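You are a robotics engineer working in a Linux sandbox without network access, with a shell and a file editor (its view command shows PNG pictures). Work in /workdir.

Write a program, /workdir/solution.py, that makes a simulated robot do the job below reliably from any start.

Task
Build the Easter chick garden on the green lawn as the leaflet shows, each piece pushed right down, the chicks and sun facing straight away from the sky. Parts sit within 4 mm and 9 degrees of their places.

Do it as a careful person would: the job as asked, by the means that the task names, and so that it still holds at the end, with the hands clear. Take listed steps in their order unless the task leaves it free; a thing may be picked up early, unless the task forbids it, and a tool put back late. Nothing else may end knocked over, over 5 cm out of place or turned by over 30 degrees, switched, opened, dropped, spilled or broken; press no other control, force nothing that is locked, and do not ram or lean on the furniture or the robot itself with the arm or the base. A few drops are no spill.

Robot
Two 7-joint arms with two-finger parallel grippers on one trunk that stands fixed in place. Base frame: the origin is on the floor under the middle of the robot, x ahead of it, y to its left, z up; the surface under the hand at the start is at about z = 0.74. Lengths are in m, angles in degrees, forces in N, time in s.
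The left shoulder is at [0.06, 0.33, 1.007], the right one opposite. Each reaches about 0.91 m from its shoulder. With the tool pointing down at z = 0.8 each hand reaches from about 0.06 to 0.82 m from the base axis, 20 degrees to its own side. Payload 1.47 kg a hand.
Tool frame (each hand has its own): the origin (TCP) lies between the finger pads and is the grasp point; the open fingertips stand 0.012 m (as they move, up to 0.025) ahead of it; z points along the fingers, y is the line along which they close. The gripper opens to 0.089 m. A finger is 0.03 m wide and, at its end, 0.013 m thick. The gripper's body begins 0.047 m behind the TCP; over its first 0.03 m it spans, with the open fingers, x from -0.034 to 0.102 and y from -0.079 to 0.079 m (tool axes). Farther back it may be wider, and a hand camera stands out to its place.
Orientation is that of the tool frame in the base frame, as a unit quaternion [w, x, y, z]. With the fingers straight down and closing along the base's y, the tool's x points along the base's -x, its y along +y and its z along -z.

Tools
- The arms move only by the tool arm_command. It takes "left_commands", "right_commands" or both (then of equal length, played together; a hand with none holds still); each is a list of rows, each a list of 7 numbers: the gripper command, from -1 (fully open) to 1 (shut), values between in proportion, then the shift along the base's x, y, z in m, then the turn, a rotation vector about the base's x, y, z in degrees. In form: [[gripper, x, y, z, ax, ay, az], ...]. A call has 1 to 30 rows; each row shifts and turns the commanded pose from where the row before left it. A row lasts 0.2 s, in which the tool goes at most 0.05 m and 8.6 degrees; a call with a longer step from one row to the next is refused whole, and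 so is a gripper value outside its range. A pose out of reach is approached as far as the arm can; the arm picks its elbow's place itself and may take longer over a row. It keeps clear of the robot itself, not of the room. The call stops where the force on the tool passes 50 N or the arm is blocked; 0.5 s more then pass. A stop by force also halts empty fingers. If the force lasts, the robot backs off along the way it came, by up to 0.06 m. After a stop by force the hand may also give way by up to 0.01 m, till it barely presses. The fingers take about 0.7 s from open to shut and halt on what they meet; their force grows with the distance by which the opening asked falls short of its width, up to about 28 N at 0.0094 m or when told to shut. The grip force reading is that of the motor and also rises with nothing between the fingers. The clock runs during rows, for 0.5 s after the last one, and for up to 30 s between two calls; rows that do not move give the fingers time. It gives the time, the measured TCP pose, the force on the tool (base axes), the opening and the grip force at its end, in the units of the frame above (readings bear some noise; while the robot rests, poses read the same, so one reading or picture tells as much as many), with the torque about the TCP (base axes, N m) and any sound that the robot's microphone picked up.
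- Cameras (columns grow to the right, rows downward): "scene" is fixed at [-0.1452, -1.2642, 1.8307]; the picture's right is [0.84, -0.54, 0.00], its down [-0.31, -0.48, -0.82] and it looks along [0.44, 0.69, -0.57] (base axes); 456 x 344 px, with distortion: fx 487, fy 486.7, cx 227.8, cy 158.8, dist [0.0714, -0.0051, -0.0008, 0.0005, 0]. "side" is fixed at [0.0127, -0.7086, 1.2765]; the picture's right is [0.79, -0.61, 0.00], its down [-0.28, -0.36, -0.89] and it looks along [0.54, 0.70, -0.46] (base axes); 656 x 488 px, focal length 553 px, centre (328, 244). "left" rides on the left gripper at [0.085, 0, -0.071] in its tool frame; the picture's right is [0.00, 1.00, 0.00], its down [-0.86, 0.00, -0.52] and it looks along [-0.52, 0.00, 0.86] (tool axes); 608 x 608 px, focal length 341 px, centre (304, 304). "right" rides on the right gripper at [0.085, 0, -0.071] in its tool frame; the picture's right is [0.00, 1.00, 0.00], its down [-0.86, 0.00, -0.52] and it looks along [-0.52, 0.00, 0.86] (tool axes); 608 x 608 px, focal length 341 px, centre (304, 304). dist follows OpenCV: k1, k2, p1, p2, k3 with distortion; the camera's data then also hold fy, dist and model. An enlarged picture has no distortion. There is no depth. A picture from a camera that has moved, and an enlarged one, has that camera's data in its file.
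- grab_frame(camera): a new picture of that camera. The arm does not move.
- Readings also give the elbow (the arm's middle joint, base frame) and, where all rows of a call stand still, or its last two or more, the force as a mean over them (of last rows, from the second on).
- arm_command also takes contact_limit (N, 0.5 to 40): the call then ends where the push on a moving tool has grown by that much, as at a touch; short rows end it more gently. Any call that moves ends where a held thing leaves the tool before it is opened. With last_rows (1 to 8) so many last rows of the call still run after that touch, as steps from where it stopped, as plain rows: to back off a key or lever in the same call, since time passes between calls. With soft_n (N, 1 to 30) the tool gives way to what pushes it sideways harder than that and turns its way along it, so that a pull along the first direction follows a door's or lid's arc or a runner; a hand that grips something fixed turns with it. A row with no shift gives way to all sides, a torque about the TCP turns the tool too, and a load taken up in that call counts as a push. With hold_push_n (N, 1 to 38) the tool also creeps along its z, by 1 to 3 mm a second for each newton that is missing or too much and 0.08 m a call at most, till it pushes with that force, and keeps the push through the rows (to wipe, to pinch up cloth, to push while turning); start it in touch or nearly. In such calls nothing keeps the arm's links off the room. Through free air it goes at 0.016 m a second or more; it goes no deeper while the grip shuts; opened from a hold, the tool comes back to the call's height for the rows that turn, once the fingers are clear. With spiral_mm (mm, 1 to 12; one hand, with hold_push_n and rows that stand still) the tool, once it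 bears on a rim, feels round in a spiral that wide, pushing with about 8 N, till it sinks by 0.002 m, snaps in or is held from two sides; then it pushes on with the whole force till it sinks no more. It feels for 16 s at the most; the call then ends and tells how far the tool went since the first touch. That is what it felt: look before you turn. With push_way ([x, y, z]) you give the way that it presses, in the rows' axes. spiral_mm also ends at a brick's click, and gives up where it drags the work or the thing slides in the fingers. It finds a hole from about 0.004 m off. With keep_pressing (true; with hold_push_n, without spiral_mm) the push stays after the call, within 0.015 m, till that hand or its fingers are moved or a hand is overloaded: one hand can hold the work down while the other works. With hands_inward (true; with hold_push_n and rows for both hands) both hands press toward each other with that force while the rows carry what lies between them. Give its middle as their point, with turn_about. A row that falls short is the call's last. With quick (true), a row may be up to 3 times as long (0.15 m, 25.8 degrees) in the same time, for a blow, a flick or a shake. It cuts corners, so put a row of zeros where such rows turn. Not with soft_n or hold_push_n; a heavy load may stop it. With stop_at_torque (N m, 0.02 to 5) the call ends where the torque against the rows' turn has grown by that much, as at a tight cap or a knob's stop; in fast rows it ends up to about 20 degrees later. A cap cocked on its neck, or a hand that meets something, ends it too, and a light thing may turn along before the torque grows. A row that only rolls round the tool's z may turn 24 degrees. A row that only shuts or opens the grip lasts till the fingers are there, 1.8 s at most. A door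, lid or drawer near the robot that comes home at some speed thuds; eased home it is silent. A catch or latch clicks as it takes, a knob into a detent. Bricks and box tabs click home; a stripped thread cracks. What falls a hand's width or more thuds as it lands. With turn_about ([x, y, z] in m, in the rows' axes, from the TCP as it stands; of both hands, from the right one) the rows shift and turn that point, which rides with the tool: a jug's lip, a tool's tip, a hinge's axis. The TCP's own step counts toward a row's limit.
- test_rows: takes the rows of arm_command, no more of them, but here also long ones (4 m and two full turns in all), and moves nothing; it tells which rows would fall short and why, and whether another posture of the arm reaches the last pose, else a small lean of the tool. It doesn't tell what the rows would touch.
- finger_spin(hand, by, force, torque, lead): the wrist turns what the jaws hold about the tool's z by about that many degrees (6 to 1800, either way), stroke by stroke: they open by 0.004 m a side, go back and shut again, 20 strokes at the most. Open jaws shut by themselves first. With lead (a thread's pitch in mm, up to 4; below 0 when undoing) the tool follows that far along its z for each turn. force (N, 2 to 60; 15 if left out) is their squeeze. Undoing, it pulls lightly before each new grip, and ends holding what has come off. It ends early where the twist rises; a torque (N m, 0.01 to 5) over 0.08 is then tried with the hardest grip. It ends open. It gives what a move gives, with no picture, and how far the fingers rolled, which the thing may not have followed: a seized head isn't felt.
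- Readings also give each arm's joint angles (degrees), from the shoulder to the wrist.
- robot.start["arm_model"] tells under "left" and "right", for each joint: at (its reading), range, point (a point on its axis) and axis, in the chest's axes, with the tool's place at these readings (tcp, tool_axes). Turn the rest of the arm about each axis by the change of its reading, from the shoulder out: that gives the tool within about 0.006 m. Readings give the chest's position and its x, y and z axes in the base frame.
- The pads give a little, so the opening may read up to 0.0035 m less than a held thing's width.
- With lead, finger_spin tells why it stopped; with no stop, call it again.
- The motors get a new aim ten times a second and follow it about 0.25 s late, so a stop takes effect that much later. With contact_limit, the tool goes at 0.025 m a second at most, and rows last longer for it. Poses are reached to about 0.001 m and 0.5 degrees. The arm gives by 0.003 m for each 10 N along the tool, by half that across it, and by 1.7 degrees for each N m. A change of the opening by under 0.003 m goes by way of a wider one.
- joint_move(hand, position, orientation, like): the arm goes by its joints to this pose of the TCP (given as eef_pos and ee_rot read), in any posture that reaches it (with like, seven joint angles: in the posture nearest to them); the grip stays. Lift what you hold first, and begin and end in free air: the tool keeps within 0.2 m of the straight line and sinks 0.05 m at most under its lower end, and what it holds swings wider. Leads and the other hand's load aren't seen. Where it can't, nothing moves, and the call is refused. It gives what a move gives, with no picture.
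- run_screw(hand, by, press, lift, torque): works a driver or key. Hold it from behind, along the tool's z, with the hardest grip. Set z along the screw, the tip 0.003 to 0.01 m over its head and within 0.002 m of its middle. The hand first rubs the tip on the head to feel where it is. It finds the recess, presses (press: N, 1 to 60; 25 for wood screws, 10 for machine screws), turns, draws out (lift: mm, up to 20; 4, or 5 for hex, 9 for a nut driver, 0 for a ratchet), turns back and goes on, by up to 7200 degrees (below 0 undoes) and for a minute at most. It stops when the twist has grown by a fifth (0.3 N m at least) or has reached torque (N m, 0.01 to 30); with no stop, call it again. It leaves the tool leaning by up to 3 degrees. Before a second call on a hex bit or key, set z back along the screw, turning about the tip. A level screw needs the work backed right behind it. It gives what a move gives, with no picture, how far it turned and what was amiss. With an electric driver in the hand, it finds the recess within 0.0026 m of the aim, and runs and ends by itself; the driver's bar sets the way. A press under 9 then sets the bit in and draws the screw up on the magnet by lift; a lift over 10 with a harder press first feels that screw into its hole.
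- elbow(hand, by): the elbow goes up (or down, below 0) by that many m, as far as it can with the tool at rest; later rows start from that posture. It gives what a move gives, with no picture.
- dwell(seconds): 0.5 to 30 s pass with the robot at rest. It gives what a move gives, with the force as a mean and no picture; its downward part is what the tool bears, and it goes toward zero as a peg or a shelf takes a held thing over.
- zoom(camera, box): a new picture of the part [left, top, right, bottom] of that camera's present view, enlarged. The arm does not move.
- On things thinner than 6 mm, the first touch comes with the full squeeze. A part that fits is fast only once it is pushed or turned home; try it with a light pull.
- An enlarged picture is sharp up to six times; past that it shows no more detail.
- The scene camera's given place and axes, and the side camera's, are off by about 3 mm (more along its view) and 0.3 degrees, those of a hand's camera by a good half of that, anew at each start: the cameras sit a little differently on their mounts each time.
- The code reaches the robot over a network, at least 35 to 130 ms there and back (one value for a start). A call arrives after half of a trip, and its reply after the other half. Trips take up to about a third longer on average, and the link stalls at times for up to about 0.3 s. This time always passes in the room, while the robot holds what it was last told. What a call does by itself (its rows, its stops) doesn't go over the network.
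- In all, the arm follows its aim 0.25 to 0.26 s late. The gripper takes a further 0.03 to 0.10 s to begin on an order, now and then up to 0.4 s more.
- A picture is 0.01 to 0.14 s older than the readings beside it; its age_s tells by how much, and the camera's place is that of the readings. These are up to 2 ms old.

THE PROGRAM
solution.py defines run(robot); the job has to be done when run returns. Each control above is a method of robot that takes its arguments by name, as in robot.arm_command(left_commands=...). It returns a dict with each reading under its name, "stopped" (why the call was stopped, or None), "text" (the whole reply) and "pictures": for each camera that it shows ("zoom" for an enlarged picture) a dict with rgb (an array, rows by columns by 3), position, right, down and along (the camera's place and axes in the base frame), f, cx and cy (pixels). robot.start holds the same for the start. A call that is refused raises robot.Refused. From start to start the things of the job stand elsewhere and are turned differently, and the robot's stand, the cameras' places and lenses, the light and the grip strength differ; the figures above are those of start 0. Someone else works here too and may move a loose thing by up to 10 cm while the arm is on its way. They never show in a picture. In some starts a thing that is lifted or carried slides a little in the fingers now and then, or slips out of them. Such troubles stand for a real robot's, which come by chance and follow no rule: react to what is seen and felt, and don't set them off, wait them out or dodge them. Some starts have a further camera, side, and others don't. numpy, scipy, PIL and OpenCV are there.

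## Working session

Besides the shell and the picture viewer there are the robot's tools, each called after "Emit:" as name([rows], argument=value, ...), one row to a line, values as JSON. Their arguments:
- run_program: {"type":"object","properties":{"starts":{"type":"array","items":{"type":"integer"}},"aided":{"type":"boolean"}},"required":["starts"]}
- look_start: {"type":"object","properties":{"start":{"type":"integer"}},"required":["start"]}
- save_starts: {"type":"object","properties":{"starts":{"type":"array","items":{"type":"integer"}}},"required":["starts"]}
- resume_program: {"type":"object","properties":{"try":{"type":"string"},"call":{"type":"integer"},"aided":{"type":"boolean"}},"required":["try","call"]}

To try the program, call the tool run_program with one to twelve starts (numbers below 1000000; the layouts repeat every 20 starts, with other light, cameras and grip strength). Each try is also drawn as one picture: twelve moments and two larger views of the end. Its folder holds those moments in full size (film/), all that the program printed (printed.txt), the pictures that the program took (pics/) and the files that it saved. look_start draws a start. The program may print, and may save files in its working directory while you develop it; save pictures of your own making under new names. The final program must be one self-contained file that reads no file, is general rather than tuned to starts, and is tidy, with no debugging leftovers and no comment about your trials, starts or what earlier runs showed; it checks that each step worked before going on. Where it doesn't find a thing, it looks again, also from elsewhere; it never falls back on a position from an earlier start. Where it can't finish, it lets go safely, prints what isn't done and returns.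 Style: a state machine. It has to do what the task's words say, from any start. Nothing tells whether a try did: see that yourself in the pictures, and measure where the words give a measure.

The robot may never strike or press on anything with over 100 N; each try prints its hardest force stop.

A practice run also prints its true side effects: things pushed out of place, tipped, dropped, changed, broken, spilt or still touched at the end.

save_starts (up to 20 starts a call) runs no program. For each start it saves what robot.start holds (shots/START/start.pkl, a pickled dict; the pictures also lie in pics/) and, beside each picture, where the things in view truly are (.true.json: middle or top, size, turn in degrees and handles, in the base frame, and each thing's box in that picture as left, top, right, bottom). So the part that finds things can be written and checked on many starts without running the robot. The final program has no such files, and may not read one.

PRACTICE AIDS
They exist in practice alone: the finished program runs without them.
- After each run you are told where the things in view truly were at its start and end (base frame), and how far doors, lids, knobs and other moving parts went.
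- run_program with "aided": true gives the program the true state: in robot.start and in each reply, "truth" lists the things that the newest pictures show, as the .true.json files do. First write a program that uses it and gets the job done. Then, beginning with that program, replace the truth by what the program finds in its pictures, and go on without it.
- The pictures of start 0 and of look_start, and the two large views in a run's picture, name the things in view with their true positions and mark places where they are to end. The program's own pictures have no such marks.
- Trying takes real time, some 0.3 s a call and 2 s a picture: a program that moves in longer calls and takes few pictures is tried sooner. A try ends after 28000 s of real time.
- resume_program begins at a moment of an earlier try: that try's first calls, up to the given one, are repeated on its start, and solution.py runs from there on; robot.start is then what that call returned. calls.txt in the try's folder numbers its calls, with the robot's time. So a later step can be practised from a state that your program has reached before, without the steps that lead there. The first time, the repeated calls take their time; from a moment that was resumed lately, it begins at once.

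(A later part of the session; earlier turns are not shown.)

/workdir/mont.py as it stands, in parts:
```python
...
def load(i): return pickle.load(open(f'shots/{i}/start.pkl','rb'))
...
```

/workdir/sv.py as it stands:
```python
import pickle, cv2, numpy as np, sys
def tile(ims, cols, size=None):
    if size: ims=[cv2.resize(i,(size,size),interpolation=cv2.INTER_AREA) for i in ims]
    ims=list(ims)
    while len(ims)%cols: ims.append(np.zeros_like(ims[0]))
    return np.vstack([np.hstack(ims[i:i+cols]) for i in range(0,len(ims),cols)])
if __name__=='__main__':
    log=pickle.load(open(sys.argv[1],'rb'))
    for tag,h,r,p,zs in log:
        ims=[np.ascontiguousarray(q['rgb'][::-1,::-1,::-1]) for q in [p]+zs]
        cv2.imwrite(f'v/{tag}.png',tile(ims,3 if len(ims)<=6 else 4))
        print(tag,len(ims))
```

```bash
cd /workdir; python3 - <<'E'
import pickle, numpy as np, cv2
from PIL import Image, ImageDraw
np.set_printoptions(precision=2,suppress=True,linewidth=200)
rec=pickle.load(open('runs/011_start24/rec.pkl','rb'))
for t,a,m,j,c in rec: print(t,a[[0,1,2,3,5]],'|',m,j)
E
```

```text
ramp0 [0.2 0.  0.  0.  0. ] | [-0.7   1.1  -0.2  -0.01 -0.11  0.02] [58.5, 29.4, -30.8, 100.1, 17.8, 55.3, -149.2]
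ramp0 [0.4 0.  0.  0.  0. ] | [ 0.4   1.    0.8  -0.01 -0.11  0.02] [58.4, 29.5, -30.8, 99.8, 17.7, 55.6, -149.2]
ramp0 [0.6 0.  0.  0.  0. ] | [ 0.5   0.2   0.1  -0.01 -0.11  0.02] [58.4, 29.4, -30.8, 99.9, 17.8, 55.4, -149.3]
ramp0 [0.8 0.  0.  0.  0. ] | [ 0.2  -0.4   0.1  -0.01 -0.11  0.02] [58.4, 29.3, -30.8, 100.1, 17.7, 55.4, -149.3]
ramp0 [1. 0. 0. 0. 0.] | [ 0.1   0.8   0.4  -0.01 -0.11  0.02] [58.4, 29.4, -30.7, 99.9, 17.7, 55.5, -149.2]
ramp0 [1.2 0.  0.  0.  0. ] | [ 1.3   0.5   0.3  -0.01 -0.11  0.02] [58.2, 29.6, -30.7, 99.7, 17.8, 55.5, -149.3]
ramp0 [1.4 0.  0.  0.  0. ] | [ 1.2   0.4   0.3  -0.01 -0.11  0.02] [58.2, 29.6, -30.7, 99.7, 17.8, 55.5, -149.3]
ramp0 [1.6 0.  0.  0.  0. ] | [ 1.9  -0.9  -0.6  -0.01 -0.11  0.02] [58.0, 29.7, -30.7, 99.7, 17.8, 55.4, -149.5]
ramp0 [1.8 0.  0.  0.  0. ] | [ 2.    0.4   0.5  -0.01 -0.11  0.02] [58.1, 29.7, -30.6, 99.5, 17.8, 55.6, -149.4]
ramp0 [2. 0. 0. 0. 0.] | [ 2.    0.2   0.3  -0.01 -0.11  0.02] [58.1, 29.7, -30.6, 99.5, 17.8, 55.6, -149.4]
ramp0 [2.2 0.  0.  0.  0. ] | [ 2.9  -1.    0.2  -0.01 -0.11  0.02] [57.9, 29.7, -30.6, 99.5, 17.8, 55.6, -149.6]
ramp0 [2.4 0.  0.  0.  0. ] | [ 3.3   0.1   0.4  -0.01 -0.11  0.02] [57.9, 29.8, -30.6, 99.3, 17.8, 55.7, -149.5]
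ramp0 [2.6 0.  0.  0.  0. ] | [ 3.3   0.1   0.4  -0.01 -0.11  0.02] [57.9, 29.8, -30.6, 99.3, 17.8, 55.7, -149.5]
ramp0 [2.8 0.  0.  0.  0. ] | [ 3.3   0.1   0.5  -0.01 -0.11  0.02] [57.9, 29.8, -30.6, 99.3, 17.8, 55.7, -149.5]
ramp0 [3. 0. 0. 0. 0.] | [ 3.3   0.1   0.4  -0.01 -0.11  0.02] [57.9, 29.8, -30.6, 99.3, 17.8, 55.7, -149.5]
ramp0 [3.2 0.  0.  0.  0. ] | [ 3.3   0.1   0.4  -0.01 -0.11  0.02] [57.9, 29.8, -30.6, 99.3, 17.8, 55.7, -149.5]
ramp0 [3. 0. 0. 0. 0.] | [ 3.3   0.1   0.4  -0.01 -0.11  0.02] [57.9, 29.8, -30.6, 99.3, 17.8, 55.7, -149.5]
ramp0 [2.8 0.  0.  0.  0. ] | [ 3.3   0.1   0.4  -0.01 -0.11  0.02] [57.9, 29.8, -30.6, 99.3, 17.8, 55.7, -149.5]
ramp0 [2.6 0.  0.  0.  0. ] | [ 2.2   0.3   0.3  -0.01 -0.11  0.02] [58.0, 29.7, -30.6, 99.5, 17.7, 55.6, -149.4]
ramp0 [2.4 0.  0.  0.  0. ] | [ 2.2   0.3   0.4  -0.01 -0.11  0.02] [58.0, 29.7, -30.6, 99.5, 17.7, 55.6, -149.4]
ramp0 [2.2 0.  0.  0.  0. ] | [ 2.2   0.3   0.4  -0.01 -0.11  0.02] [58.0, 29.7, -30.6, 99.5, 17.7, 55.6, -149.4]
ramp0 [2. 0. 0. 0. 0.] | [ 2.   -0.7   1.3  -0.01 -0.11  0.02] [58.0, 29.5, -30.6, 99.6, 17.6, 55.6, -149.4]
ramp0 [1.8 0.  0.  0.  0. ] | [ 2.   -0.7   1.3  -0.01 -0.11  0.02] [58.0, 29.5, -30.6, 99.6, 17.6, 55.7, -149.4]
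ramp0 [1.6 0.  0.  0.  0. ] | [ 1.1  -0.5  -0.   -0.01 -0.11  0.02] [58.1, 29.4, -30.6, 99.9, 17.6, 55.4, -149.3]
ramp0 [1.4 0.  0.  0.  0. ] | [ 1.2  -0.5   0.1  -0.01 -0.11  0.02] [58.1, 29.4, -30.6, 99.9, 17.6, 55.4, -149.3]
ramp0 [1.2 0.  0.  0.  0. ] | [ 1.1  -0.5   0.1  -0.01 -0.11  0.02] [58.1, 29.4, -30.6, 99.9, 17.6, 55.4, -149.3]
ramp0 [1. 0. 0. 0. 0.] | [ 1.1  -0.5   0.1  -0.01 -0.11  0.02] [58.1, 29.4, -30.6, 99.9, 17.6, 55.4, -149.3]
ramp0 [0.8 0.  0.  0.  0. ] | [ 1.1  -0.5   0.1  -0.01 -0.11  0.02] [58.1, 29.4, -30.6, 99.9, 17.6, 55.4, -149.3]
ramp0 [0.6 0.  0.  0.  0. ] | [ 1.1  -0.5   0.1  -0.01 -0.11  0.02] [58.1, 29.4, -30.6, 99.9, 17.6, 55.4, -149.3]
ramp0 [0.4 0.  0.  0.  0. ] | [-0.1  -0.1   0.3  -0.01 -0.11  0.02] [58.2, 29.3, -30.6, 100.1, 17.6, 55.4, -149.2]
ramp0 [0.2 0.  0.  0.  0. ] | [ 0.1  -0.1   0.4  -0.01 -0.11  0.02] [58.2, 29.3, -30.6, 100.1, 17.6, 55.4, -149.2]
ramp0 [0. 0. 0. 0. 0.] | [ 0.1  -0.1   0.4  -0.01 -0.11  0.02] [58.2, 29.3, -30.6, 100.1, 17.6, 55.4, -149.2]
ramp1 [0.  0.2 0.  0.  0. ] | [ 0.1  -0.1   0.3  -0.01 -0.11  0.02] [58.2, 29.3, -30.6, 100.1, 17.6, 55.4, -149.2]
ramp1 [0.  0.4 0.  0.  0. ] | [ 0.1  -0.1   0.4  -0.01 -0.11  0.02] [58.2, 29.3, -30.6, 100.1, 17.6, 55.4, -149.2]
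ramp1 [0.  0.6 0.  0.  0. ] | [ 0.1  -0.1   0.4  -0.01 -0.11  0.02] [58.2, 29.3, -30.6, 100.1, 17.6, 55.4, -149.2]
ramp1 [0.  0.8 0.  0.  0. ] | [-0.   -0.1   0.4  -0.01 -0.11  0.02] [58.2, 29.3, -30.6, 100.1, 17.6, 55.4, -149.2]
ramp1 [0. 1. 0. 0. 0.] | [ 0.1   0.9   0.3  -0.01 -0.11  0.02] [58.2, 29.4, -30.5, 99.9, 17.6, 55.4, -149.1]
ramp1 [0.  1.2 0.  0.  0. ] | [-0.    0.8   0.2  -0.01 -0.11  0.02] [58.2, 29.4, -30.5, 99.9, 17.6, 55.4, -149.2]
ramp1 [0.  1.4 0.  0.  0. ] | [-0.    0.8   0.3  -0.01 -0.11  0.02] [58.2, 29.4, -30.5, 99.9, 17.6, 55.4, -149.2]
ramp1 [0.  1.6 0.  0.  0. ] | [ 0.6   1.8   0.3  -0.01 -0.11  0.02] [58.2, 29.5, -30.5, 99.7, 17.6, 55.5, -149.1]
ramp1 [0.  1.8 0.  0.  0. ] | [ 0.5   1.7   0.2  -0.01 -0.11  0.02] [58.2, 29.5, -30.5, 99.7, 17.6, 55.5, -149.1]
ramp1 [0. 2. 0. 0. 0.] | [ 0.5   1.7   0.3  -0.01 -0.11  0.02] [58.2, 29.5, -30.5, 99.7, 17.6, 55.5, -149.1]
ramp1 [0.  2.2 0.  0.  0. ] | [ 0.5   1.7   0.3  -0.01 -0.11  0.02] [58.2, 29.5, -30.5, 99.7, 17.6, 55.5, -149.1]
ramp1 [0.  2.4 0.  0.  0. ] | [ 0.5   1.7   0.3  -0.01 -0.11  0.02] [58.2, 29.5, -30.5, 99.7, 17.6, 55.5, -149.1]
ramp1 [0.  2.6 0.  0.  0. ] | [ 0.5   1.7   0.3  -0.01 -0.11  0.02] [58.2, 29.5, -30.5, 99.7, 17.6, 55.5, -149.1]
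ramp1 [0.  2.8 0.  0.  0. ] | [ 0.8   2.7   0.6  -0.01 -0.11  0.02] [58.2, 29.6, -30.4, 99.5, 17.6, 55.6, -149.0]
ramp1 [0. 3. 0. 0. 0.] | [ 0.7   2.6   0.4  -0.01 -0.11  0.02] [58.2, 29.6, -30.4, 99.5, 17.6, 55.6, -149.0]
ramp1 [0.  3.2 0.  0.  0. ] | [ 0.7   2.6   0.5  -0.01 -0.11  0.02] [58.2, 29.6, -30.4, 99.5, 17.6, 55.6, -149.0]
ramp1 [0. 3. 0. 0. 0.] | [ 0.7   2.6   0.5  -0.01 -0.11  0.02] [58.2, 29.6, -30.4, 99.5, 17.6, 55.6, -149.0]
ramp1 [0.  2.8 0.  0.  0. ] | [ 0.7   2.6   0.5  -0.01 -0.11  0.02] [58.2, 29.6, -30.4, 99.5, 17.6, 55.6, -149.0]
ramp1 [0.  2.6 0.  0.  0. ] | [ 0.7   2.6   0.5  -0.01 -0.11  0.02] [58.2, 29.6, -30.4, 99.5, 17.6, 55.6, -149.0]
ramp1 [0.  2.4 0.  0.  0. ] | [ 0.7   2.6   0.5  -0.01 -0.11  0.02] [58.2, 29.6, -30.4, 99.5, 17.6, 55.6, -149.0]
ramp1 [0.  2.2 0.  0.  0. ] | [ 0.7   2.6   0.5  -0.01 -0.11  0.02] [58.2, 29.6, -30.4, 99.5, 17.6, 55.6, -149.0]
ramp1 [0. 2. 0. 0. 0.] | [ 0.7   2.6   0.5  -0.01 -0.11  0.02] [58.2, 29.6, -30.4, 99.5, 17.6, 55.6, -149.0]
ramp1 [0.  1.8 0.  0.  0. ] | [ 0.4   1.7   0.2  -0.01 -0.11  0.02] [58.2, 29.5, -30.4, 99.7, 17.6, 55.5, -149.1]
ramp1 [0.  1.6 0.  0.  0. ] | [-0.4   1.7   0.1  -0.01 -0.11 -0.1 ] [58.2, 29.4, -30.4, 99.9, 17.5, 55.4, -149.0]
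ramp1 [0.  1.4 0.  0.  0. ] | [-0.7   1.9   0.3  -0.01 -0.11  0.02] [58.3, 29.4, -30.4, 99.9, 17.5, 55.4, -149.0]
ramp1 [0.  1.2 0.  0.  0. ] | [-0.9   0.9   0.2  -0.01 -0.11  0.02] [58.2, 29.2, -30.5, 100.1, 17.5, 55.3, -149.0]
ramp1 [0. 1. 0. 0. 0.] | [-0.8   1.    0.3  -0.01 -0.11  0.02] [58.2, 29.2, -30.5, 100.1, 17.5, 55.4, -149.0]
ramp1 [0.  0.8 0.  0.  0. ] | [ 0.4   0.9  -0.6  -0.01 -0.11  0.02] [58.1, 29.5, -30.4, 99.9, 17.6, 55.3, -149.1]
ramp1 [0.  0.6 0.  0.  0. ] | [ 0.4   0.7   0.5  -0.01 -0.11  0.02] [58.1, 29.4, -30.4, 99.9, 17.5, 55.4, -149.1]
ramp1 [0.  0.4 0.  0.  0. ] | [ 0.2  -0.5   0.5  -0.01 -0.11  0.02] [58.1, 29.2, -30.4, 100.1, 17.5, 55.4, -149.2]
ramp1 [0.  0.2 0.  0.  0. ] | [ 0.2  -0.1  -0.3  -0.01 -0.11  0.02] [58.0, 29.3, -30.4, 100.1, 17.5, 55.3, -149.2]
ramp1 [0. 0. 0. 0. 0.] | [ 0.1  -0.2  -0.4  -0.01 -0.11  0.02] [58.0, 29.3, -30.4, 100.1, 17.5, 55.3, -149.2]
ramp2 [0.  0.  0.2 0.  0. ] | [ 0.2  -0.    0.6  -0.01 -0.11  0.02] [58.0, 29.2, -30.4, 100.1, 17.4, 55.4, -149.1]
ramp2 [0.  0.  0.4 0.  0. ] | [ 0.2  -0.1   0.5  -0.01 -0.11  0.02] [58.0, 29.2, -30.4, 100.1, 17.4, 55.4, -149.1]
ramp2 [0.  0.  0.6 0.  0. ] | [ 0.2  -0.1   0.5  -0.01 -0.11  0.02] [58.0, 29.2, -30.4, 100.1, 17.4, 55.4, -149.1]
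ramp2 [0.  0.  0.8 0.  0. ] | [ 0.2  -0.1   0.5  -0.01 -0.11  0.02] [58.0, 29.2, -30.4, 100.1, 17.4, 55.4, -149.1]
ramp2 [0. 0. 1. 0. 0.] | [ 0.3  -0.2   1.7  -0.01 -0.11  0.02] [58.0, 29.1, -30.4, 100.0, 17.4, 55.5, -149.1]
ramp2 [0.  0.  1.2 0.  0. ] | [ 0.3  -0.2   1.6  -0.01 -0.11  0.02] [58.0, 29.1, -30.4, 100.0, 17.4, 55.5, -149.1]
ramp2 [0.  0.  1.4 0.  0. ] | [ 0.3  -0.2   1.6  -0.01 -0.11  0.02] [58.0, 29.1, -30.4, 100.0, 17.4, 55.5, -149.1]
ramp2 [0.  0.  1.6 0.  0. ] | [ 0.3  -0.2   1.6  -0.01 -0.11  0.02] [58.0, 29.1, -30.4, 100.0, 17.4, 55.5, -149.1]
ramp2 [0.  0.  1.8 0.  0. ] | [ 0.1  -0.2   2.6  -0.01 -0.11  0.02] [58.0, 29.1, -30.4, 99.9, 17.3, 55.6, -149.0]
ramp2 [0. 0. 2. 0. 0.] | [-0.   -0.3   2.5  -0.01 -0.11  0.02] [58.0, 29.1, -30.4, 99.9, 17.3, 55.6, -149.0]
ramp2 [0.  0.  2.2 0.  0. ] | [-0.   -0.3   2.5  -0.01 -0.11  0.02] [58.0, 29.1, -30.4, 99.9, 17.3, 55.6, -149.0]
ramp2 [0.  0.  2.4 0.  0. ] | [-0.   -0.2   2.5  -0.01 -0.11  0.02] [58.0, 29.1, -30.4, 99.9, 17.3, 55.6, -149.0]
ramp2 [0.  0.  2.6 0.  0. ] | [-0.   -0.3   2.5  -0.01 -0.11  0.02] [58.0, 29.1, -30.4, 99.9, 17.3, 55.6, -149.0]
ramp2 [0.  0.  2.8 0.  0. ] | [-0.   -0.2   2.5  -0.01 -0.11  0.02] [58.0, 29.1, -30.4, 99.9, 17.3, 55.6, -149.0]
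ramp2 [0. 0. 3. 0. 0.] | [-0.2  -0.1   3.5  -0.01 -0.11  0.02] [58.1, 29.0, -30.4, 99.9, 17.2, 55.8, -149.0]
ramp2 [0.  0.  3.2 0.  0. ] | [-0.2  -0.1   3.4  -0.01 -0.11  0.02] [58.1, 29.0, -30.4, 99.9, 17.2, 55.8, -149.0]
ramp2 [0. 0. 3. 0. 0.] | [-0.2  -0.1   3.4  -0.01 -0.11  0.02] [58.1, 29.0, -30.4, 99.9, 17.2, 55.7, -149.0]
ramp2 [0.  0.  2.8 0.  0. ] | [-0.2  -0.1   3.4  -0.01 -0.11  0.02] [58.1, 29.0, -30.4, 99.9, 17.2, 55.8, -149.0]
ramp2 [0.  0.  2.6 0.  0. ] | [ 0.1  -0.    2.5  -0.01 -0.11  0.02] [58.0, 29.1, -30.4, 99.9, 17.3, 55.6, -149.0]
ramp2 [0.  0.  2.4 0.  0. ] | [ 0.1  -0.1   2.5  -0.01 -0.11  0.02] [58.0, 29.1, -30.4, 100.0, 17.3, 55.6, -149.0]
ramp2 [0.  0.  2.2 0.  0. ] | [ 0.1  -0.1   2.5  -0.01 -0.11  0.02] [58.0, 29.1, -30.4, 100.0, 17.3, 55.6, -149.0]
ramp2 [0. 0. 2. 0. 0.] | [ 0.1  -0.1   2.5  -0.01 -0.11  0.02] [58.0, 29.1, -30.4, 100.0, 17.3, 55.6, -149.0]
ramp2 [0.  0.  1.8 0.  0. ] | [ 0.1  -0.    2.5  -0.01 -0.11  0.02] [58.0, 29.1, -30.4, 100.0, 17.3, 55.6, -149.0]
ramp2 [0.  0.  1.6 0.  0. ] | [ 0.1  -0.    2.5  -0.01 -0.11  0.02] [58.0, 29.1, -30.4, 100.0, 17.3, 55.6, -149.0]
ramp2 [0.  0.  1.4 0.  0. ] | [ 0.3  -0.1   1.4  -0.01 -0.11  0.02] [58.0, 29.1, -30.3, 100.0, 17.3, 55.5, -149.1]
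ramp2 [0.  0.  1.2 0.  0. ] | [ 0.3  -0.1   1.5  -0.01 -0.11  0.02] [58.0, 29.1, -30.3, 100.0, 17.3, 55.5, -149.1]
ramp2 [0. 0. 1. 0. 0.] | [ 0.3  -0.1   1.5  -0.01 -0.11  0.02] [58.0, 29.1, -30.3, 100.0, 17.3, 55.5, -149.1]
ramp2 [0.  0.  0.8 0.  0. ] | [ 0.1  -0.3   0.4  -0.01 -0.11  0.02] [57.9, 29.2, -30.3, 100.1, 17.4, 55.4, -149.1]
ramp2 [0.  0.  0.6 0.  0. ] | [ 0.1  -0.3   0.5  -0.01 -0.11  0.02] [57.9, 29.2, -30.3, 100.1, 17.4, 55.4, -149.1]
ramp2 [0.  0.  0.4 0.  0. ] | [ 0.1  -0.3   0.5  -0.01 -0.11  0.02] [57.9, 29.2, -30.3, 100.1, 17.4, 55.4, -149.1]
ramp2 [0.  0.  0.2 0.  0. ] | [ 0.1  -0.2   0.5  -0.01 -0.11  0.02] [57.9, 29.2, -30.3, 100.1, 17.4, 55.4, -149.1]
ramp2 [0. 0. 0. 0. 0.] | [ 0.1  -0.3   0.5  -0.01 -0.11  0.02] [57.9, 29.2, -30.3, 100.1, 17.4, 55.4, -149.1]
ramp3 [0.   0.   0.   0.15 0.  ] | [ 0.1  -0.3   0.5  -0.01 -0.11  0.02] [57.9, 29.2, -30.3, 100.1, 17.4, 55.4, -149.1]
ramp3 [0.  0.  0.  0.3 0. ] | [ 0.1  -0.2   0.5  -0.01 -0.11  0.02] [57.9, 29.2, -30.3, 100.1, 17.4, 55.4, -149.1]
ramp3 [0.   0.   0.   0.45 0.  ] | [-0.   -0.4   0.4   0.45 -0.15  0.02] [57.8, 28.9, -30.1, 100.5, 17.7, 54.9, -149.4]
ramp3 [0.  0.  0.  0.6 0. ] | [ 0.1  -0.4   0.5   0.45 -0.15  0.02] [57.8, 28.9, -30.1, 100.5, 17.7, 54.9, -149.4]
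ramp3 [0.   0.   0.   0.75 0.  ] | [ 0.1  -0.4   0.5   0.45 -0.15  0.02] [57.8, 28.9, -30.1, 100.5, 17.7, 54.9, -149.4]
ramp3 [0.  0.  0.  0.9 0. ] | [ 0.2  -0.5   0.6   0.89 -0.31  0.02] [57.6, 28.6, -30.0, 100.9, 18.0, 54.4, -149.8]
ramp3 [0.   0.   0.   1.05 0.  ] | [-0.   -0.5   0.5   0.89 -0.31  0.02] [57.6, 28.6, -30.0, 100.9, 18.0, 54.4, -149.8]
ramp3 [0.  0.  0.  1.2 0. ] | [ 0.1  -0.5   0.5   0.89 -0.31  0.02] [57.6, 28.6, -30.0, 100.9, 18.0, 54.4, -149.8]
ramp3 [0.   0.   0.   1.35 0.  ] | [ 0.1  -0.7   0.3   1.39  0.11 -0.1 ] [57.2, 28.6, -29.7, 100.9, 18.6, 54.5, -150.2]
ramp3 [0.  0.  0.  1.5 0. ] | [ 0.8  -0.5   0.2   1.39  0.11  0.02] [57.1, 28.8, -29.7, 100.7, 18.5, 54.6, -150.2]
ramp3 [0.   0.   0.   1.35 0.  ] | [ 0.8  -0.4   0.3   1.39  0.11  0.02] [57.2, 28.8, -29.7, 100.7, 18.5, 54.6, -150.2]
ramp3 [0.  0.  0.  1.2 0. ] | [ 0.8  -0.4   0.3   1.39  0.11  0.02] [57.2, 28.8, -29.7, 100.7, 18.5, 54.6, -150.2]
ramp3 [0.   0.   0.   1.05 0.  ] | [ 0.8  -0.4   0.3   1.39  0.11  0.02] [57.2, 28.8, -29.7, 100.7, 18.5, 54.6, -150.2]
ramp3 [0.  0.  0.  0.9 0. ] | [ 0.9  -0.4   0.3   0.82  0.16  0.02] [57.3, 29.0, -29.8, 100.2, 18.1, 55.1, -149.8]
ramp3 [0.   0.   0.   0.75 0.  ] | [ 0.8  -0.4   0.3   0.82  0.16  0.02] [57.3, 29.0, -29.8, 100.2, 18.1, 55.1, -149.8]
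ramp3 [0.  0.  0.  0.6 0. ] | [ 0.8  -0.4   0.3   0.82  0.16  0.02] [57.3, 29.0, -29.8, 100.2, 18.1, 55.1, -149.8]
ramp3 [0.   0.   0.   0.45 0.  ] | [ 1.   -0.1   0.5   0.36  0.2   0.02] [57.4, 29.3, -29.9, 99.8, 17.7, 55.5, -149.4]
ramp3 [0.  0.  0.  0.3 0. ] | [ 0.9  -0.3   0.3   0.36  0.2   0.02] [57.4, 29.3, -29.9, 99.8, 17.7, 55.6, -149.5]
ramp3 [0.   0.   0.   0.15 0.  ] | [ 0.9  -0.3   0.3   0.36  0.2   0.02] [57.4, 29.3, -29.9, 99.8, 17.7, 55.6, -149.5]
ramp3 [ 0.  0.  0. -0.  0.] | [ 0.1  -0.4  -0.1  -0.01 -0.11 -0.1 ] [57.8, 29.2, -30.1, 100.1, 17.2, 55.4, -148.9]
ramp5 [ 0.    0.    0.   -0.    0.15] | [ 0.2  -0.    0.4  -0.01 -0.11 -0.1 ] [57.8, 29.2, -30.1, 100.1, 17.2, 55.3, -149.0]
ramp5 [ 0.   0.   0.  -0.   0.3] | [ 1.2  -0.3   0.6  -0.01 -0.11  0.36] [57.5, 29.3, -29.9, 99.8, 17.2, 55.4, -149.5]
ramp5 [ 0.    0.    0.   -0.    0.45] | [-0.1   0.1   0.6  -0.01 -0.11  0.36] [57.7, 29.1, -29.9, 100.1, 17.2, 55.3, -149.4]
ramp5 [ 0.   0.   0.  -0.   0.6] | [ 0.1   0.1   0.7  -0.01 -0.11  0.36] [57.7, 29.1, -29.9, 100.0, 17.2, 55.3, -149.4]
ramp5 [ 0.    0.    0.   -0.    0.75] | [ 0.1  -0.    0.6  -0.01 -0.11  0.82] [57.6, 29.1, -29.8, 100.0, 17.1, 55.3, -149.9]
ramp5 [ 0.   0.   0.  -0.   0.9] | [ 0.1   0.1   0.7  -0.01 -0.11  0.82] [57.6, 29.1, -29.8, 100.0, 17.1, 55.3, -149.9]
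ramp5 [ 0.    0.    0.   -0.    1.05] | [ 0.1  -0.    0.7  -0.01 -0.11  0.82] [57.6, 29.1, -29.8, 100.0, 17.1, 55.3, -149.9]
ramp5 [ 0.   0.   0.  -0.   1.2] | [ 0.1   0.1   0.7  -0.01 -0.11  0.82] [57.6, 29.1, -29.8, 100.0, 17.1, 55.3, -149.9]
ramp5 [ 0.    0.    0.   -0.    1.35] | [-0.1  -0.3   0.7  -0.01 -0.11  1.4 ] [57.5, 29.0, -29.7, 100.2, 17.0, 55.3, -150.3]
ramp5 [ 0.   0.   0.  -0.   1.5] | [-0.1  -0.4   0.6  -0.01 -0.11  1.4 ] [57.5, 29.0, -29.7, 100.2, 17.0, 55.3, -150.3]
ramp5 [ 0.    0.    0.   -0.    1.35] | [-0.1  -0.3   0.6  -0.01 -0.11  1.4 ] [57.5, 29.0, -29.7, 100.2, 17.0, 55.3, -150.3]
ramp5 [ 0.   0.   0.  -0.   1.2] | [ 1.1  -0.5   0.6  -0.01 -0.11  1.4 ] [57.3, 29.2, -29.7, 99.9, 17.0, 55.3, -150.4]
ramp5 [ 0.    0.    0.   -0.    1.05] | [-0.   -0.4   0.5  -0.01 -0.11  0.94] [57.5, 29.0, -29.8, 100.2, 17.0, 55.3, -149.8]
ramp5 [ 0.   0.   0.  -0.   0.9] | [ 0.1  -0.4   0.5  -0.01 -0.11  0.94] [57.5, 29.0, -29.8, 100.1, 17.0, 55.3, -149.8]
ramp5 [ 0.    0.    0.   -0.    0.75] | [ 0.1  -0.4   0.5  -0.01 -0.11  0.94] [57.5, 29.0, -29.8, 100.1, 17.0, 55.3, -149.8]
ramp5 [ 0.   0.   0.  -0.   0.6] | [ 0.1  -0.4   0.5  -0.01 -0.11  0.94] [57.5, 29.0, -29.8, 100.1, 17.0, 55.3, -149.8]
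ramp5 [ 0.    0.    0.   -0.    0.45] | [ 0.1  -0.4   0.5  -0.01 -0.11  0.36] [57.6, 29.1, -29.8, 100.1, 17.1, 55.3, -149.4]
ramp5 [ 0.   0.   0.  -0.   0.3] | [ 0.1  -0.4   0.5  -0.01 -0.11  0.36] [57.6, 29.0, -29.8, 100.1, 17.1, 55.3, -149.4]
ramp5 [ 0.    0.    0.   -0.    0.15] | [ 0.1  -0.4   0.5  -0.01 -0.11  0.36] [57.6, 29.0, -29.8, 100.1, 17.1, 55.3, -149.4]
ramp5 [ 0.  0.  0. -0. -0.] | [ 0.1  -0.4   0.5  -0.01 -0.11 -0.1 ] [57.6, 29.1, -29.9, 100.1, 17.1, 55.3, -148.9]
big [30.  0.  0. -0. -0.] | [30.5   0.4   1.    0.    0.    0.02] [53.5, 33.9, -28.5, 92.3, 18.2, 58.4, -150.5]
big [ 0.  0.  0. -0. -0.] | [ 0.2  -1.   -0.2   0.1  -0.12 -0.1 ] [58.0, 29.2, -30.4, 100.3, 17.5, 55.1, -149.2]
wait [ 0.  0.  0. -0. -0.] | [ 0.4  -1.1  -0.4  -0.01 -0.11 -0.1 ] [57.9, 29.3, -30.4, 100.2, 17.5, 55.2, -149.2]
wait [ 0.  0.  0. -0. -0.] | [ 0.4  -1.2  -0.4  -0.01 -0.11 -0.1 ] [57.9, 29.3, -30.4, 100.2, 17.5, 55.2, -149.2]
wait [ 0.  0.  0. -0. -0.] | [ 0.4  -1.2  -0.4  -0.01 -0.11 -0.1 ] [57.9, 29.3, -30.4, 100.2, 17.5, 55.2, -149.2]
wait [ 0.  0.  0. -0. -0.] | [ 0.4  -1.1  -0.4  -0.01 -0.11 -0.1 ] [57.9, 29.3, -30.4, 100.2, 17.5, 55.2, -149.3]
wait [ 0.  0.  0. -0. -0.] | [ 0.4  -1.2  -0.4  -0.01 -0.11 -0.1 ] [57.9, 29.3, -30.4, 100.2, 17.5, 55.2, -149.2]
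wait [ 0.  0.  0. -0. -0.] | [ 0.4  -1.2  -0.4  -0.01 -0.11 -0.1 ] [57.9, 29.3, -30.4, 100.2, 17.5, 55.2, -149.3]
wait [ 0.  0.  0. -0. -0.] | [ 0.4  -1.2  -0.4  -0.01 -0.11 -0.1 ] [57.9, 29.3, -30.4, 100.2, 17.5, 55.2, -149.2]
wait [ 0.  0.  0. -0. -0.] | [ 0.4  -1.2  -0.4  -0.01 -0.11 -0.1 ] [57.9, 29.3, -30.4, 100.2, 17.5, 55.2, -149.2]
updown [ 0.  0.  0. -0. -0.] | [ 0.6  -0.8   0.3  -0.01 -0.11 -0.1 ] [57.8, 29.2, -30.2, 100.1, 17.4, 55.3, -149.1]
updown [ 0.  0.  0. -0. -0.] | [-0.4 -0.4 -0.4  0.   0.  -0.1] [57.7, 29.1, -30.0, 100.3, 17.2, 55.2, -148.9]
updown [ 0.  0.  0. -0. -0.] | [ 1.1  -0.6   1.   -0.01 -0.11 -0.1 ] [57.4, 29.2, -29.8, 99.9, 17.1, 55.4, -148.9]
updown [ 0.  0.  0. -0. -0.] | [ 1.  -0.4 -0.1  0.   0.  -0.1] [57.2, 29.2, -29.5, 99.9, 17.0, 55.3, -148.9]
updown [ 0.  0.  0. -0. -0.] | [ 0.2   0.6   0.3  -0.01 -0.11 -0.1 ] [57.2, 29.1, -29.4, 100.0, 16.8, 55.3, -148.6]
updown [ 0.  0.  0. -0. -0.] | [ 0.4  -0.4   0.6  -0.01 -0.11 -0.1 ] [57.0, 29.0, -29.2, 100.1, 16.7, 55.3, -148.6]
updown [ 0.  0.  0. -0. -0.] | [ 0.5  -0.4   1.6  -0.01 -0.11 -0.1 ] [58.4, 29.3, -30.9, 99.9, 17.7, 55.6, -149.3]
updown [ 0.  0.  0. -0. -0.] | [ 0.5  -0.4   0.4  -0.01 -0.11 -0.1 ] [58.2, 29.3, -30.6, 100.0, 17.6, 55.4, -149.2]
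diag [0. 0. 0. 0. 0.] | [ 0.6  -0.    0.8   0.1  -0.12 -0.1 ] [57.9, 29.2, -30.3, 100.0, 17.4, 55.3, -149.0]
diag [0. 0. 0. 0. 0.] | [ 0.3  -0.4   0.1   0.24  0.09 -0.1 ] [57.5, 29.1, -29.9, 100.1, 17.4, 55.3, -149.1]
diag [0. 0. 0. 0. 0.] | [ 0.4  -0.9   0.7   0.01  0.11  0.13] [57.2, 29.1, -29.6, 99.9, 17.1, 55.5, -149.2]
diag [0. 0. 0. 0. 0.] | [0.7  0.5  0.7  0.02 0.23 0.24] [57.0, 29.2, -29.3, 99.7, 16.9, 55.7, -149.0]
diag [0. 0. 0. 0. 0.] | [ 0.7   0.3   0.9  -0.1   0.12  0.13] [58.1, 29.5, -30.7, 99.6, 17.7, 55.9, -149.5]
diag [0. 0. 0. 0. 0.] | [ 0.1  -0.4   1.3  -0.1   0.12 -0.21] [58.1, 29.3, -30.5, 99.9, 17.5, 55.7, -149.0]
diag [0. 0. 0. 0. 0.] | [ 0.1   0.1   1.    0.34 -0.03  0.24] [57.7, 29.0, -30.1, 100.2, 17.5, 55.2, -149.5]
diag [0. 0. 0. 0. 0.] | [0.4  0.2  0.4  0.12 0.1  0.24] [57.4, 29.3, -29.7, 99.8, 17.2, 55.5, -149.3]
diagshift [0.2 0.  0.  0.  0. ] | [-0.2 -0.7  0.4  0.   0.  -0.1] [57.3, 29.0, -29.6, 100.1, 17.0, 55.3, -148.8]
diagshift [0.4 0.  0.  0.  0. ] | [ 1.2  -0.3   0.2  -0.11  0.01  0.02] [57.0, 29.2, -29.2, 99.8, 16.7, 55.4, -148.7]
diagshift [0.6 0.  0.  0.  0. ] | [ 0.6  -0.8   0.6  -0.12 -0.1   0.02] [58.5, 29.4, -31.0, 100.0, 17.7, 55.5, -149.4]
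diagshift [0.8 0.  0.  0.  0. ] | [ 1.1  -0.8   0.7   0.33 -0.14  0.24] [58.0, 29.2, -30.5, 100.1, 17.8, 55.2, -149.8]
diagshift [1. 0. 0. 0. 0.] | [0.9  0.1  0.2  0.12 0.1  0.36] [57.7, 29.5, -30.2, 99.6, 17.6, 55.7, -149.6]
diagshift [1.2 0.  0.  0.  0. ] | [ 2.1  -1.1   0.4   0.24  0.09  0.13] [57.3, 29.4, -29.9, 99.7, 17.6, 55.5, -149.5]
diagshift [1.4 0.  0.  0.  0. ] | [ 1.8  -1.2   0.5   0.13  0.22  0.02] [57.0, 29.4, -29.6, 99.5, 17.3, 55.8, -149.3]
diagshift [1.6 0.  0.  0.  0. ] | [ 1.   -0.2  -0.    0.22 -0.13  0.02] [57.1, 29.0, -29.4, 100.1, 17.0, 55.0, -149.0]
dither [ 1.6  0.2 -0.   0.  -0. ] | [ 1.8  -0.6   0.4  -0.11  0.01 -0.1 ] [57.8, 29.6, -30.4, 99.6, 17.5, 55.7, -149.2]
dither [ 1.6  0.4 -0.   0.  -0. ] | [ 1.9   0.1   0.3  -0.35 -0.08  0.13] [57.5, 29.5, -29.9, 99.5, 16.9, 55.6, -148.9]
dither [ 1.6  0.6 -0.   0.  -0. ] | [ 1.1   0.3   0.5   0.1  -0.12 -0.1 ] [57.1, 29.1, -29.4, 99.9, 16.9, 55.2, -148.7]
dither [ 1.6  0.8 -0.   0.  -0. ] | [ 1.1   0.4   0.7   0.12  0.1  -0.1 ] [57.9, 29.5, -30.4, 99.6, 17.7, 55.7, -149.3]
dither [ 1.6  1.  -0.   0.  -0. ] | [ 1.8   0.8   1.    0.11 -0.01 -0.1 ] [57.5, 29.4, -29.9, 99.6, 17.4, 55.6, -149.1]
dither [ 1.6  1.2 -0.   0.  -0. ] | [2.1  1.   1.2  0.   0.   0.02] [57.1, 29.4, -29.5, 99.3, 17.0, 55.8, -148.9]
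dither [ 1.6  1.4 -0.   0.  -0. ] | [ 2.   1.2  0.8  0.   0.  -0.1] [58.4, 29.9, -31.0, 99.2, 18.0, 55.9, -149.3]
dither [ 1.6  1.6 -0.   0.  -0. ] | [ 2.    1.3   1.8  -0.11  0.01 -0.21] [58.0, 29.7, -30.5, 99.1, 17.6, 56.1, -149.0]
slowdown [ 1.6  1.6 -1.   0.  -0. ] | [ 2.2   1.6  -0.3  -0.11  0.01 -0.21] [57.9, 29.9, -30.4, 99.2, 17.7, 55.8, -149.1]
slowdown [ 1.6  1.6 -2.   0.  -0. ] | [ 2.2   1.6  -0.2  -0.11  0.01 -0.21] [57.9, 29.9, -30.4, 99.2, 17.7, 55.8, -149.1]
slowdown [ 1.6  1.6 -3.   0.  -0. ] | [ 2.3   1.6  -2.3  -0.11  0.01 -0.21] [57.8, 30.1, -30.3, 99.3, 17.8, 55.6, -149.2]
slowdown [ 1.6  1.6 -4.   0.  -0. ] | [ 2.2   1.5  -3.4  -0.11  0.01 -0.21] [57.8, 30.1, -30.2, 99.3, 17.8, 55.4, -149.2]
slowdown [ 1.6  1.6 -5.   0.  -0. ] | [ 2.2   1.8  -4.2  -0.11  0.01 -0.21] [57.8, 30.2, -30.2, 99.4, 17.9, 55.3, -149.2]
slowdown [ 1.6  1.6 -6.   0.  -0. ] | [ 2.    1.7  -5.5  -0.11  0.01 -0.21] [57.7, 30.3, -30.1, 99.5, 17.9, 55.2, -149.2]
slowdown [ 1.6  1.6 -7.   0.  -0. ] | [ 2.    1.6  -6.5  -0.11  0.01 -0.21] [57.7, 30.4, -30.1, 99.5, 18.0, 55.0, -149.3]
slowdown [ 1.6  1.6 -8.   0.  -0. ] | [ 2.    0.6  -6.5  -0.11  0.01 -0.21] [57.7, 30.2, -30.1, 99.8, 17.9, 54.9, -149.3]
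slowdown [ 1.6  1.6 -9.   0.  -0. ] | [ 1.8   1.1  -7.8  -0.11  0.01 -0.1 ] [57.6, 30.4, -30.0, 99.7, 18.0, 54.8, -149.3]
slowdown [  1.6   1.6 -10.    0.   -0. ] | [ 1.8   1.   -9.   -0.11  0.01 -0.21] [57.6, 30.5, -29.9, 99.8, 18.0, 54.7, -149.3]
slowdown [  1.6   1.6 -11.    0.   -0. ] | [ 1.8   1.1  -9.9  -0.11  0.01 -0.21] [57.5, 30.6, -29.9, 99.8, 18.1, 54.5, -149.4]
slowdown [  1.6   1.6 -12.    0.   -0. ] | [  1.9    1.1  -11.1   -0.11   0.01  -0.21] [57.5, 30.7, -29.8, 99.9, 18.1, 54.4, -149.4]
```

```bash
cd /workdir; python3 - <<'E'
import pickle, numpy as np, cv2
im=np.full((1000,1900,3),255,np.uint8)
for r,s in enumerate((24,25)):
    rec=pickle.load(open(f'runs/011_start{s}/rec.pkl','rb'))[:136]
    for k,col in zip((0,1,2,3,5),((0,0,255),(0,160,0),(255,0,0),(160,0,160),(0,140,200))):
        sc=1 if k<3 else 2
        for idx,th in ((1,1),(2,2)):
            pts=np.array([(20+i*13.5,r*500+370-90*sc*x[idx][k]) for i,x in enumerate(rec)]).astype(np.int32)
            cv2.polylines(im,[pts],False,col,th,cv2.LINE_AA)
    for v in range(-1,4): cv2.line(im,(0,r*500+370-90*v),(1900,r*500+370-90*v),(200,200,200),1)
cv2.imwrite('v/a.png',im)
E
```

```text
(no output)
```

View /workdir/v/a.png

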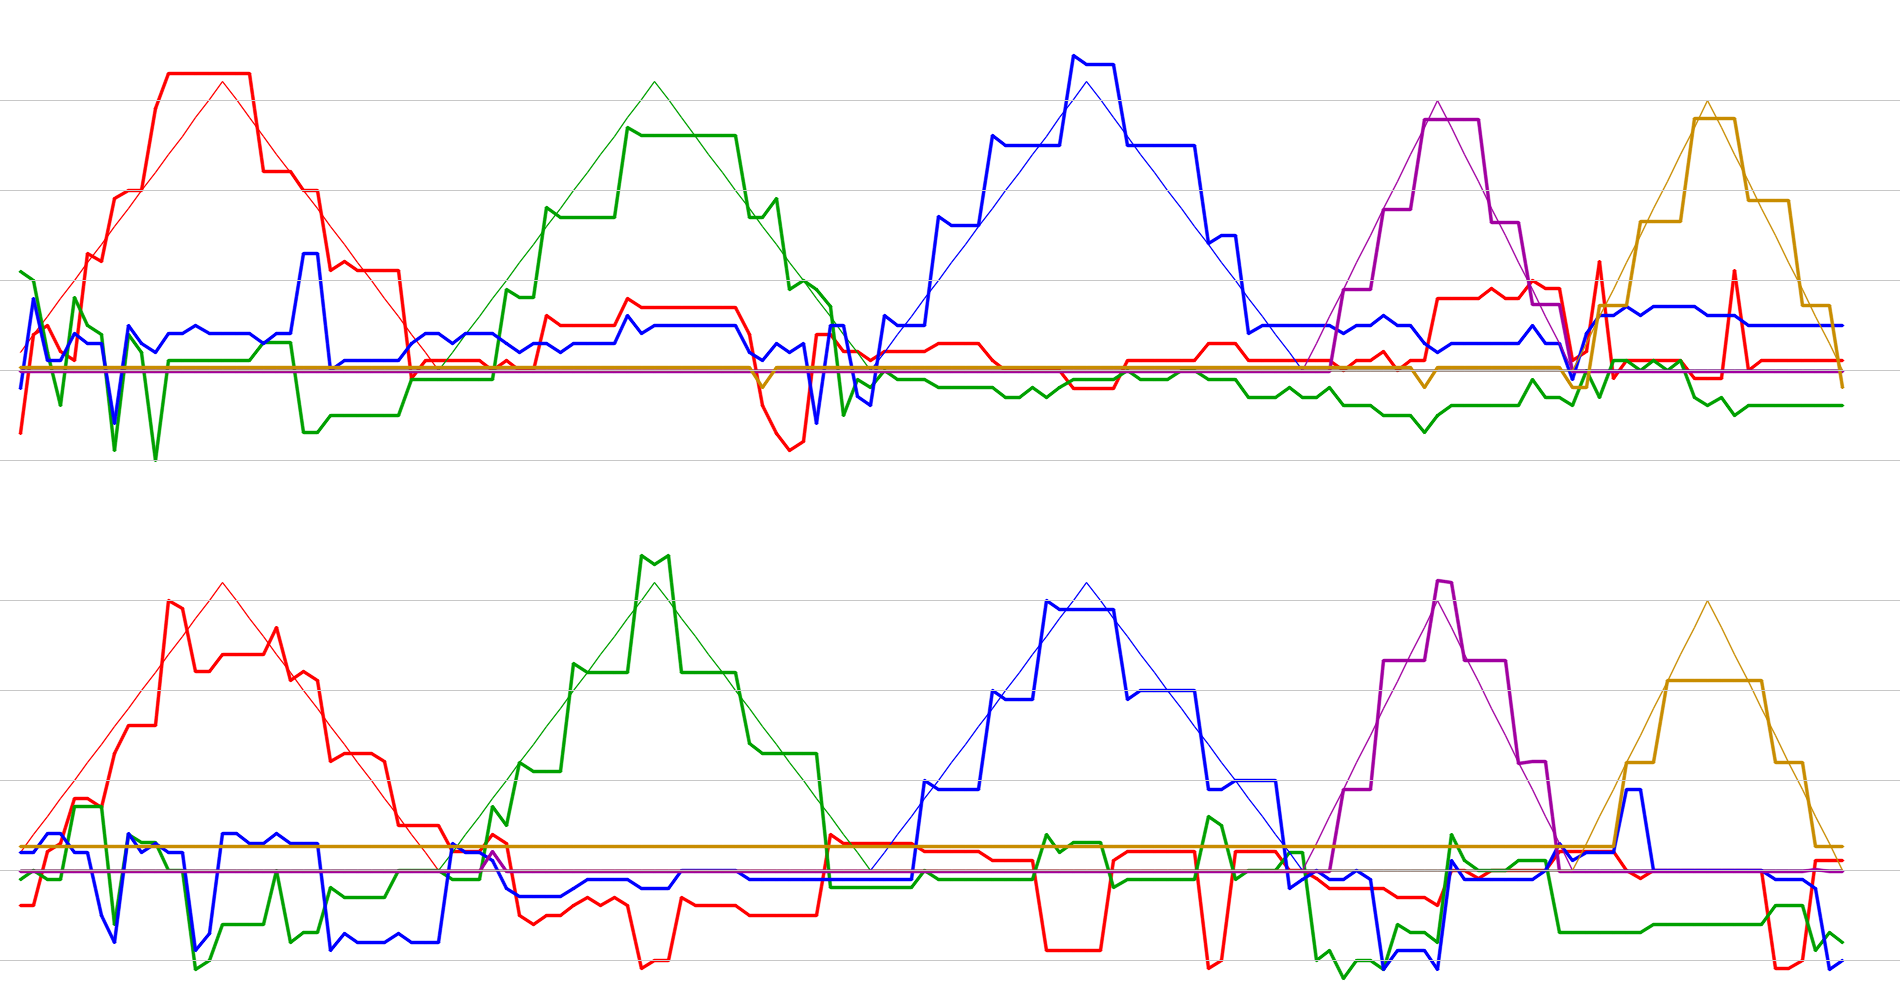

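```bash
cd /workdir; cat > dev/own.py <<'E'
import pickle, numpy as np, cv2, sys
sys.path.insert(0,'.')
from sv import tile
ims=[]
for d in sys.argv[1:]:
    log={l[0]:l for l in pickle.load(open(d+'/survey.pkl','rb'))}
    for n in ('egg','panel','sun','tulip','head','body'):
        g=[log[f'{n} {t}'][3]['rgb'] for t in ('lifted','station','back')]
        c=log[f'{n} closed'][3]['rgb']
        im=np.stack([cv2.cvtColor(x,cv2.COLOR_RGB2GRAY) for x in g],2)
        ims.append(np.ascontiguousarray(im[170:490,144:464][::-1,::-1]))
cv2.imwrite('v/a.png',tile(ims,6))
E
python3 dev/own.py runs/010_start2[0-3]
```

```text
(no output)
```

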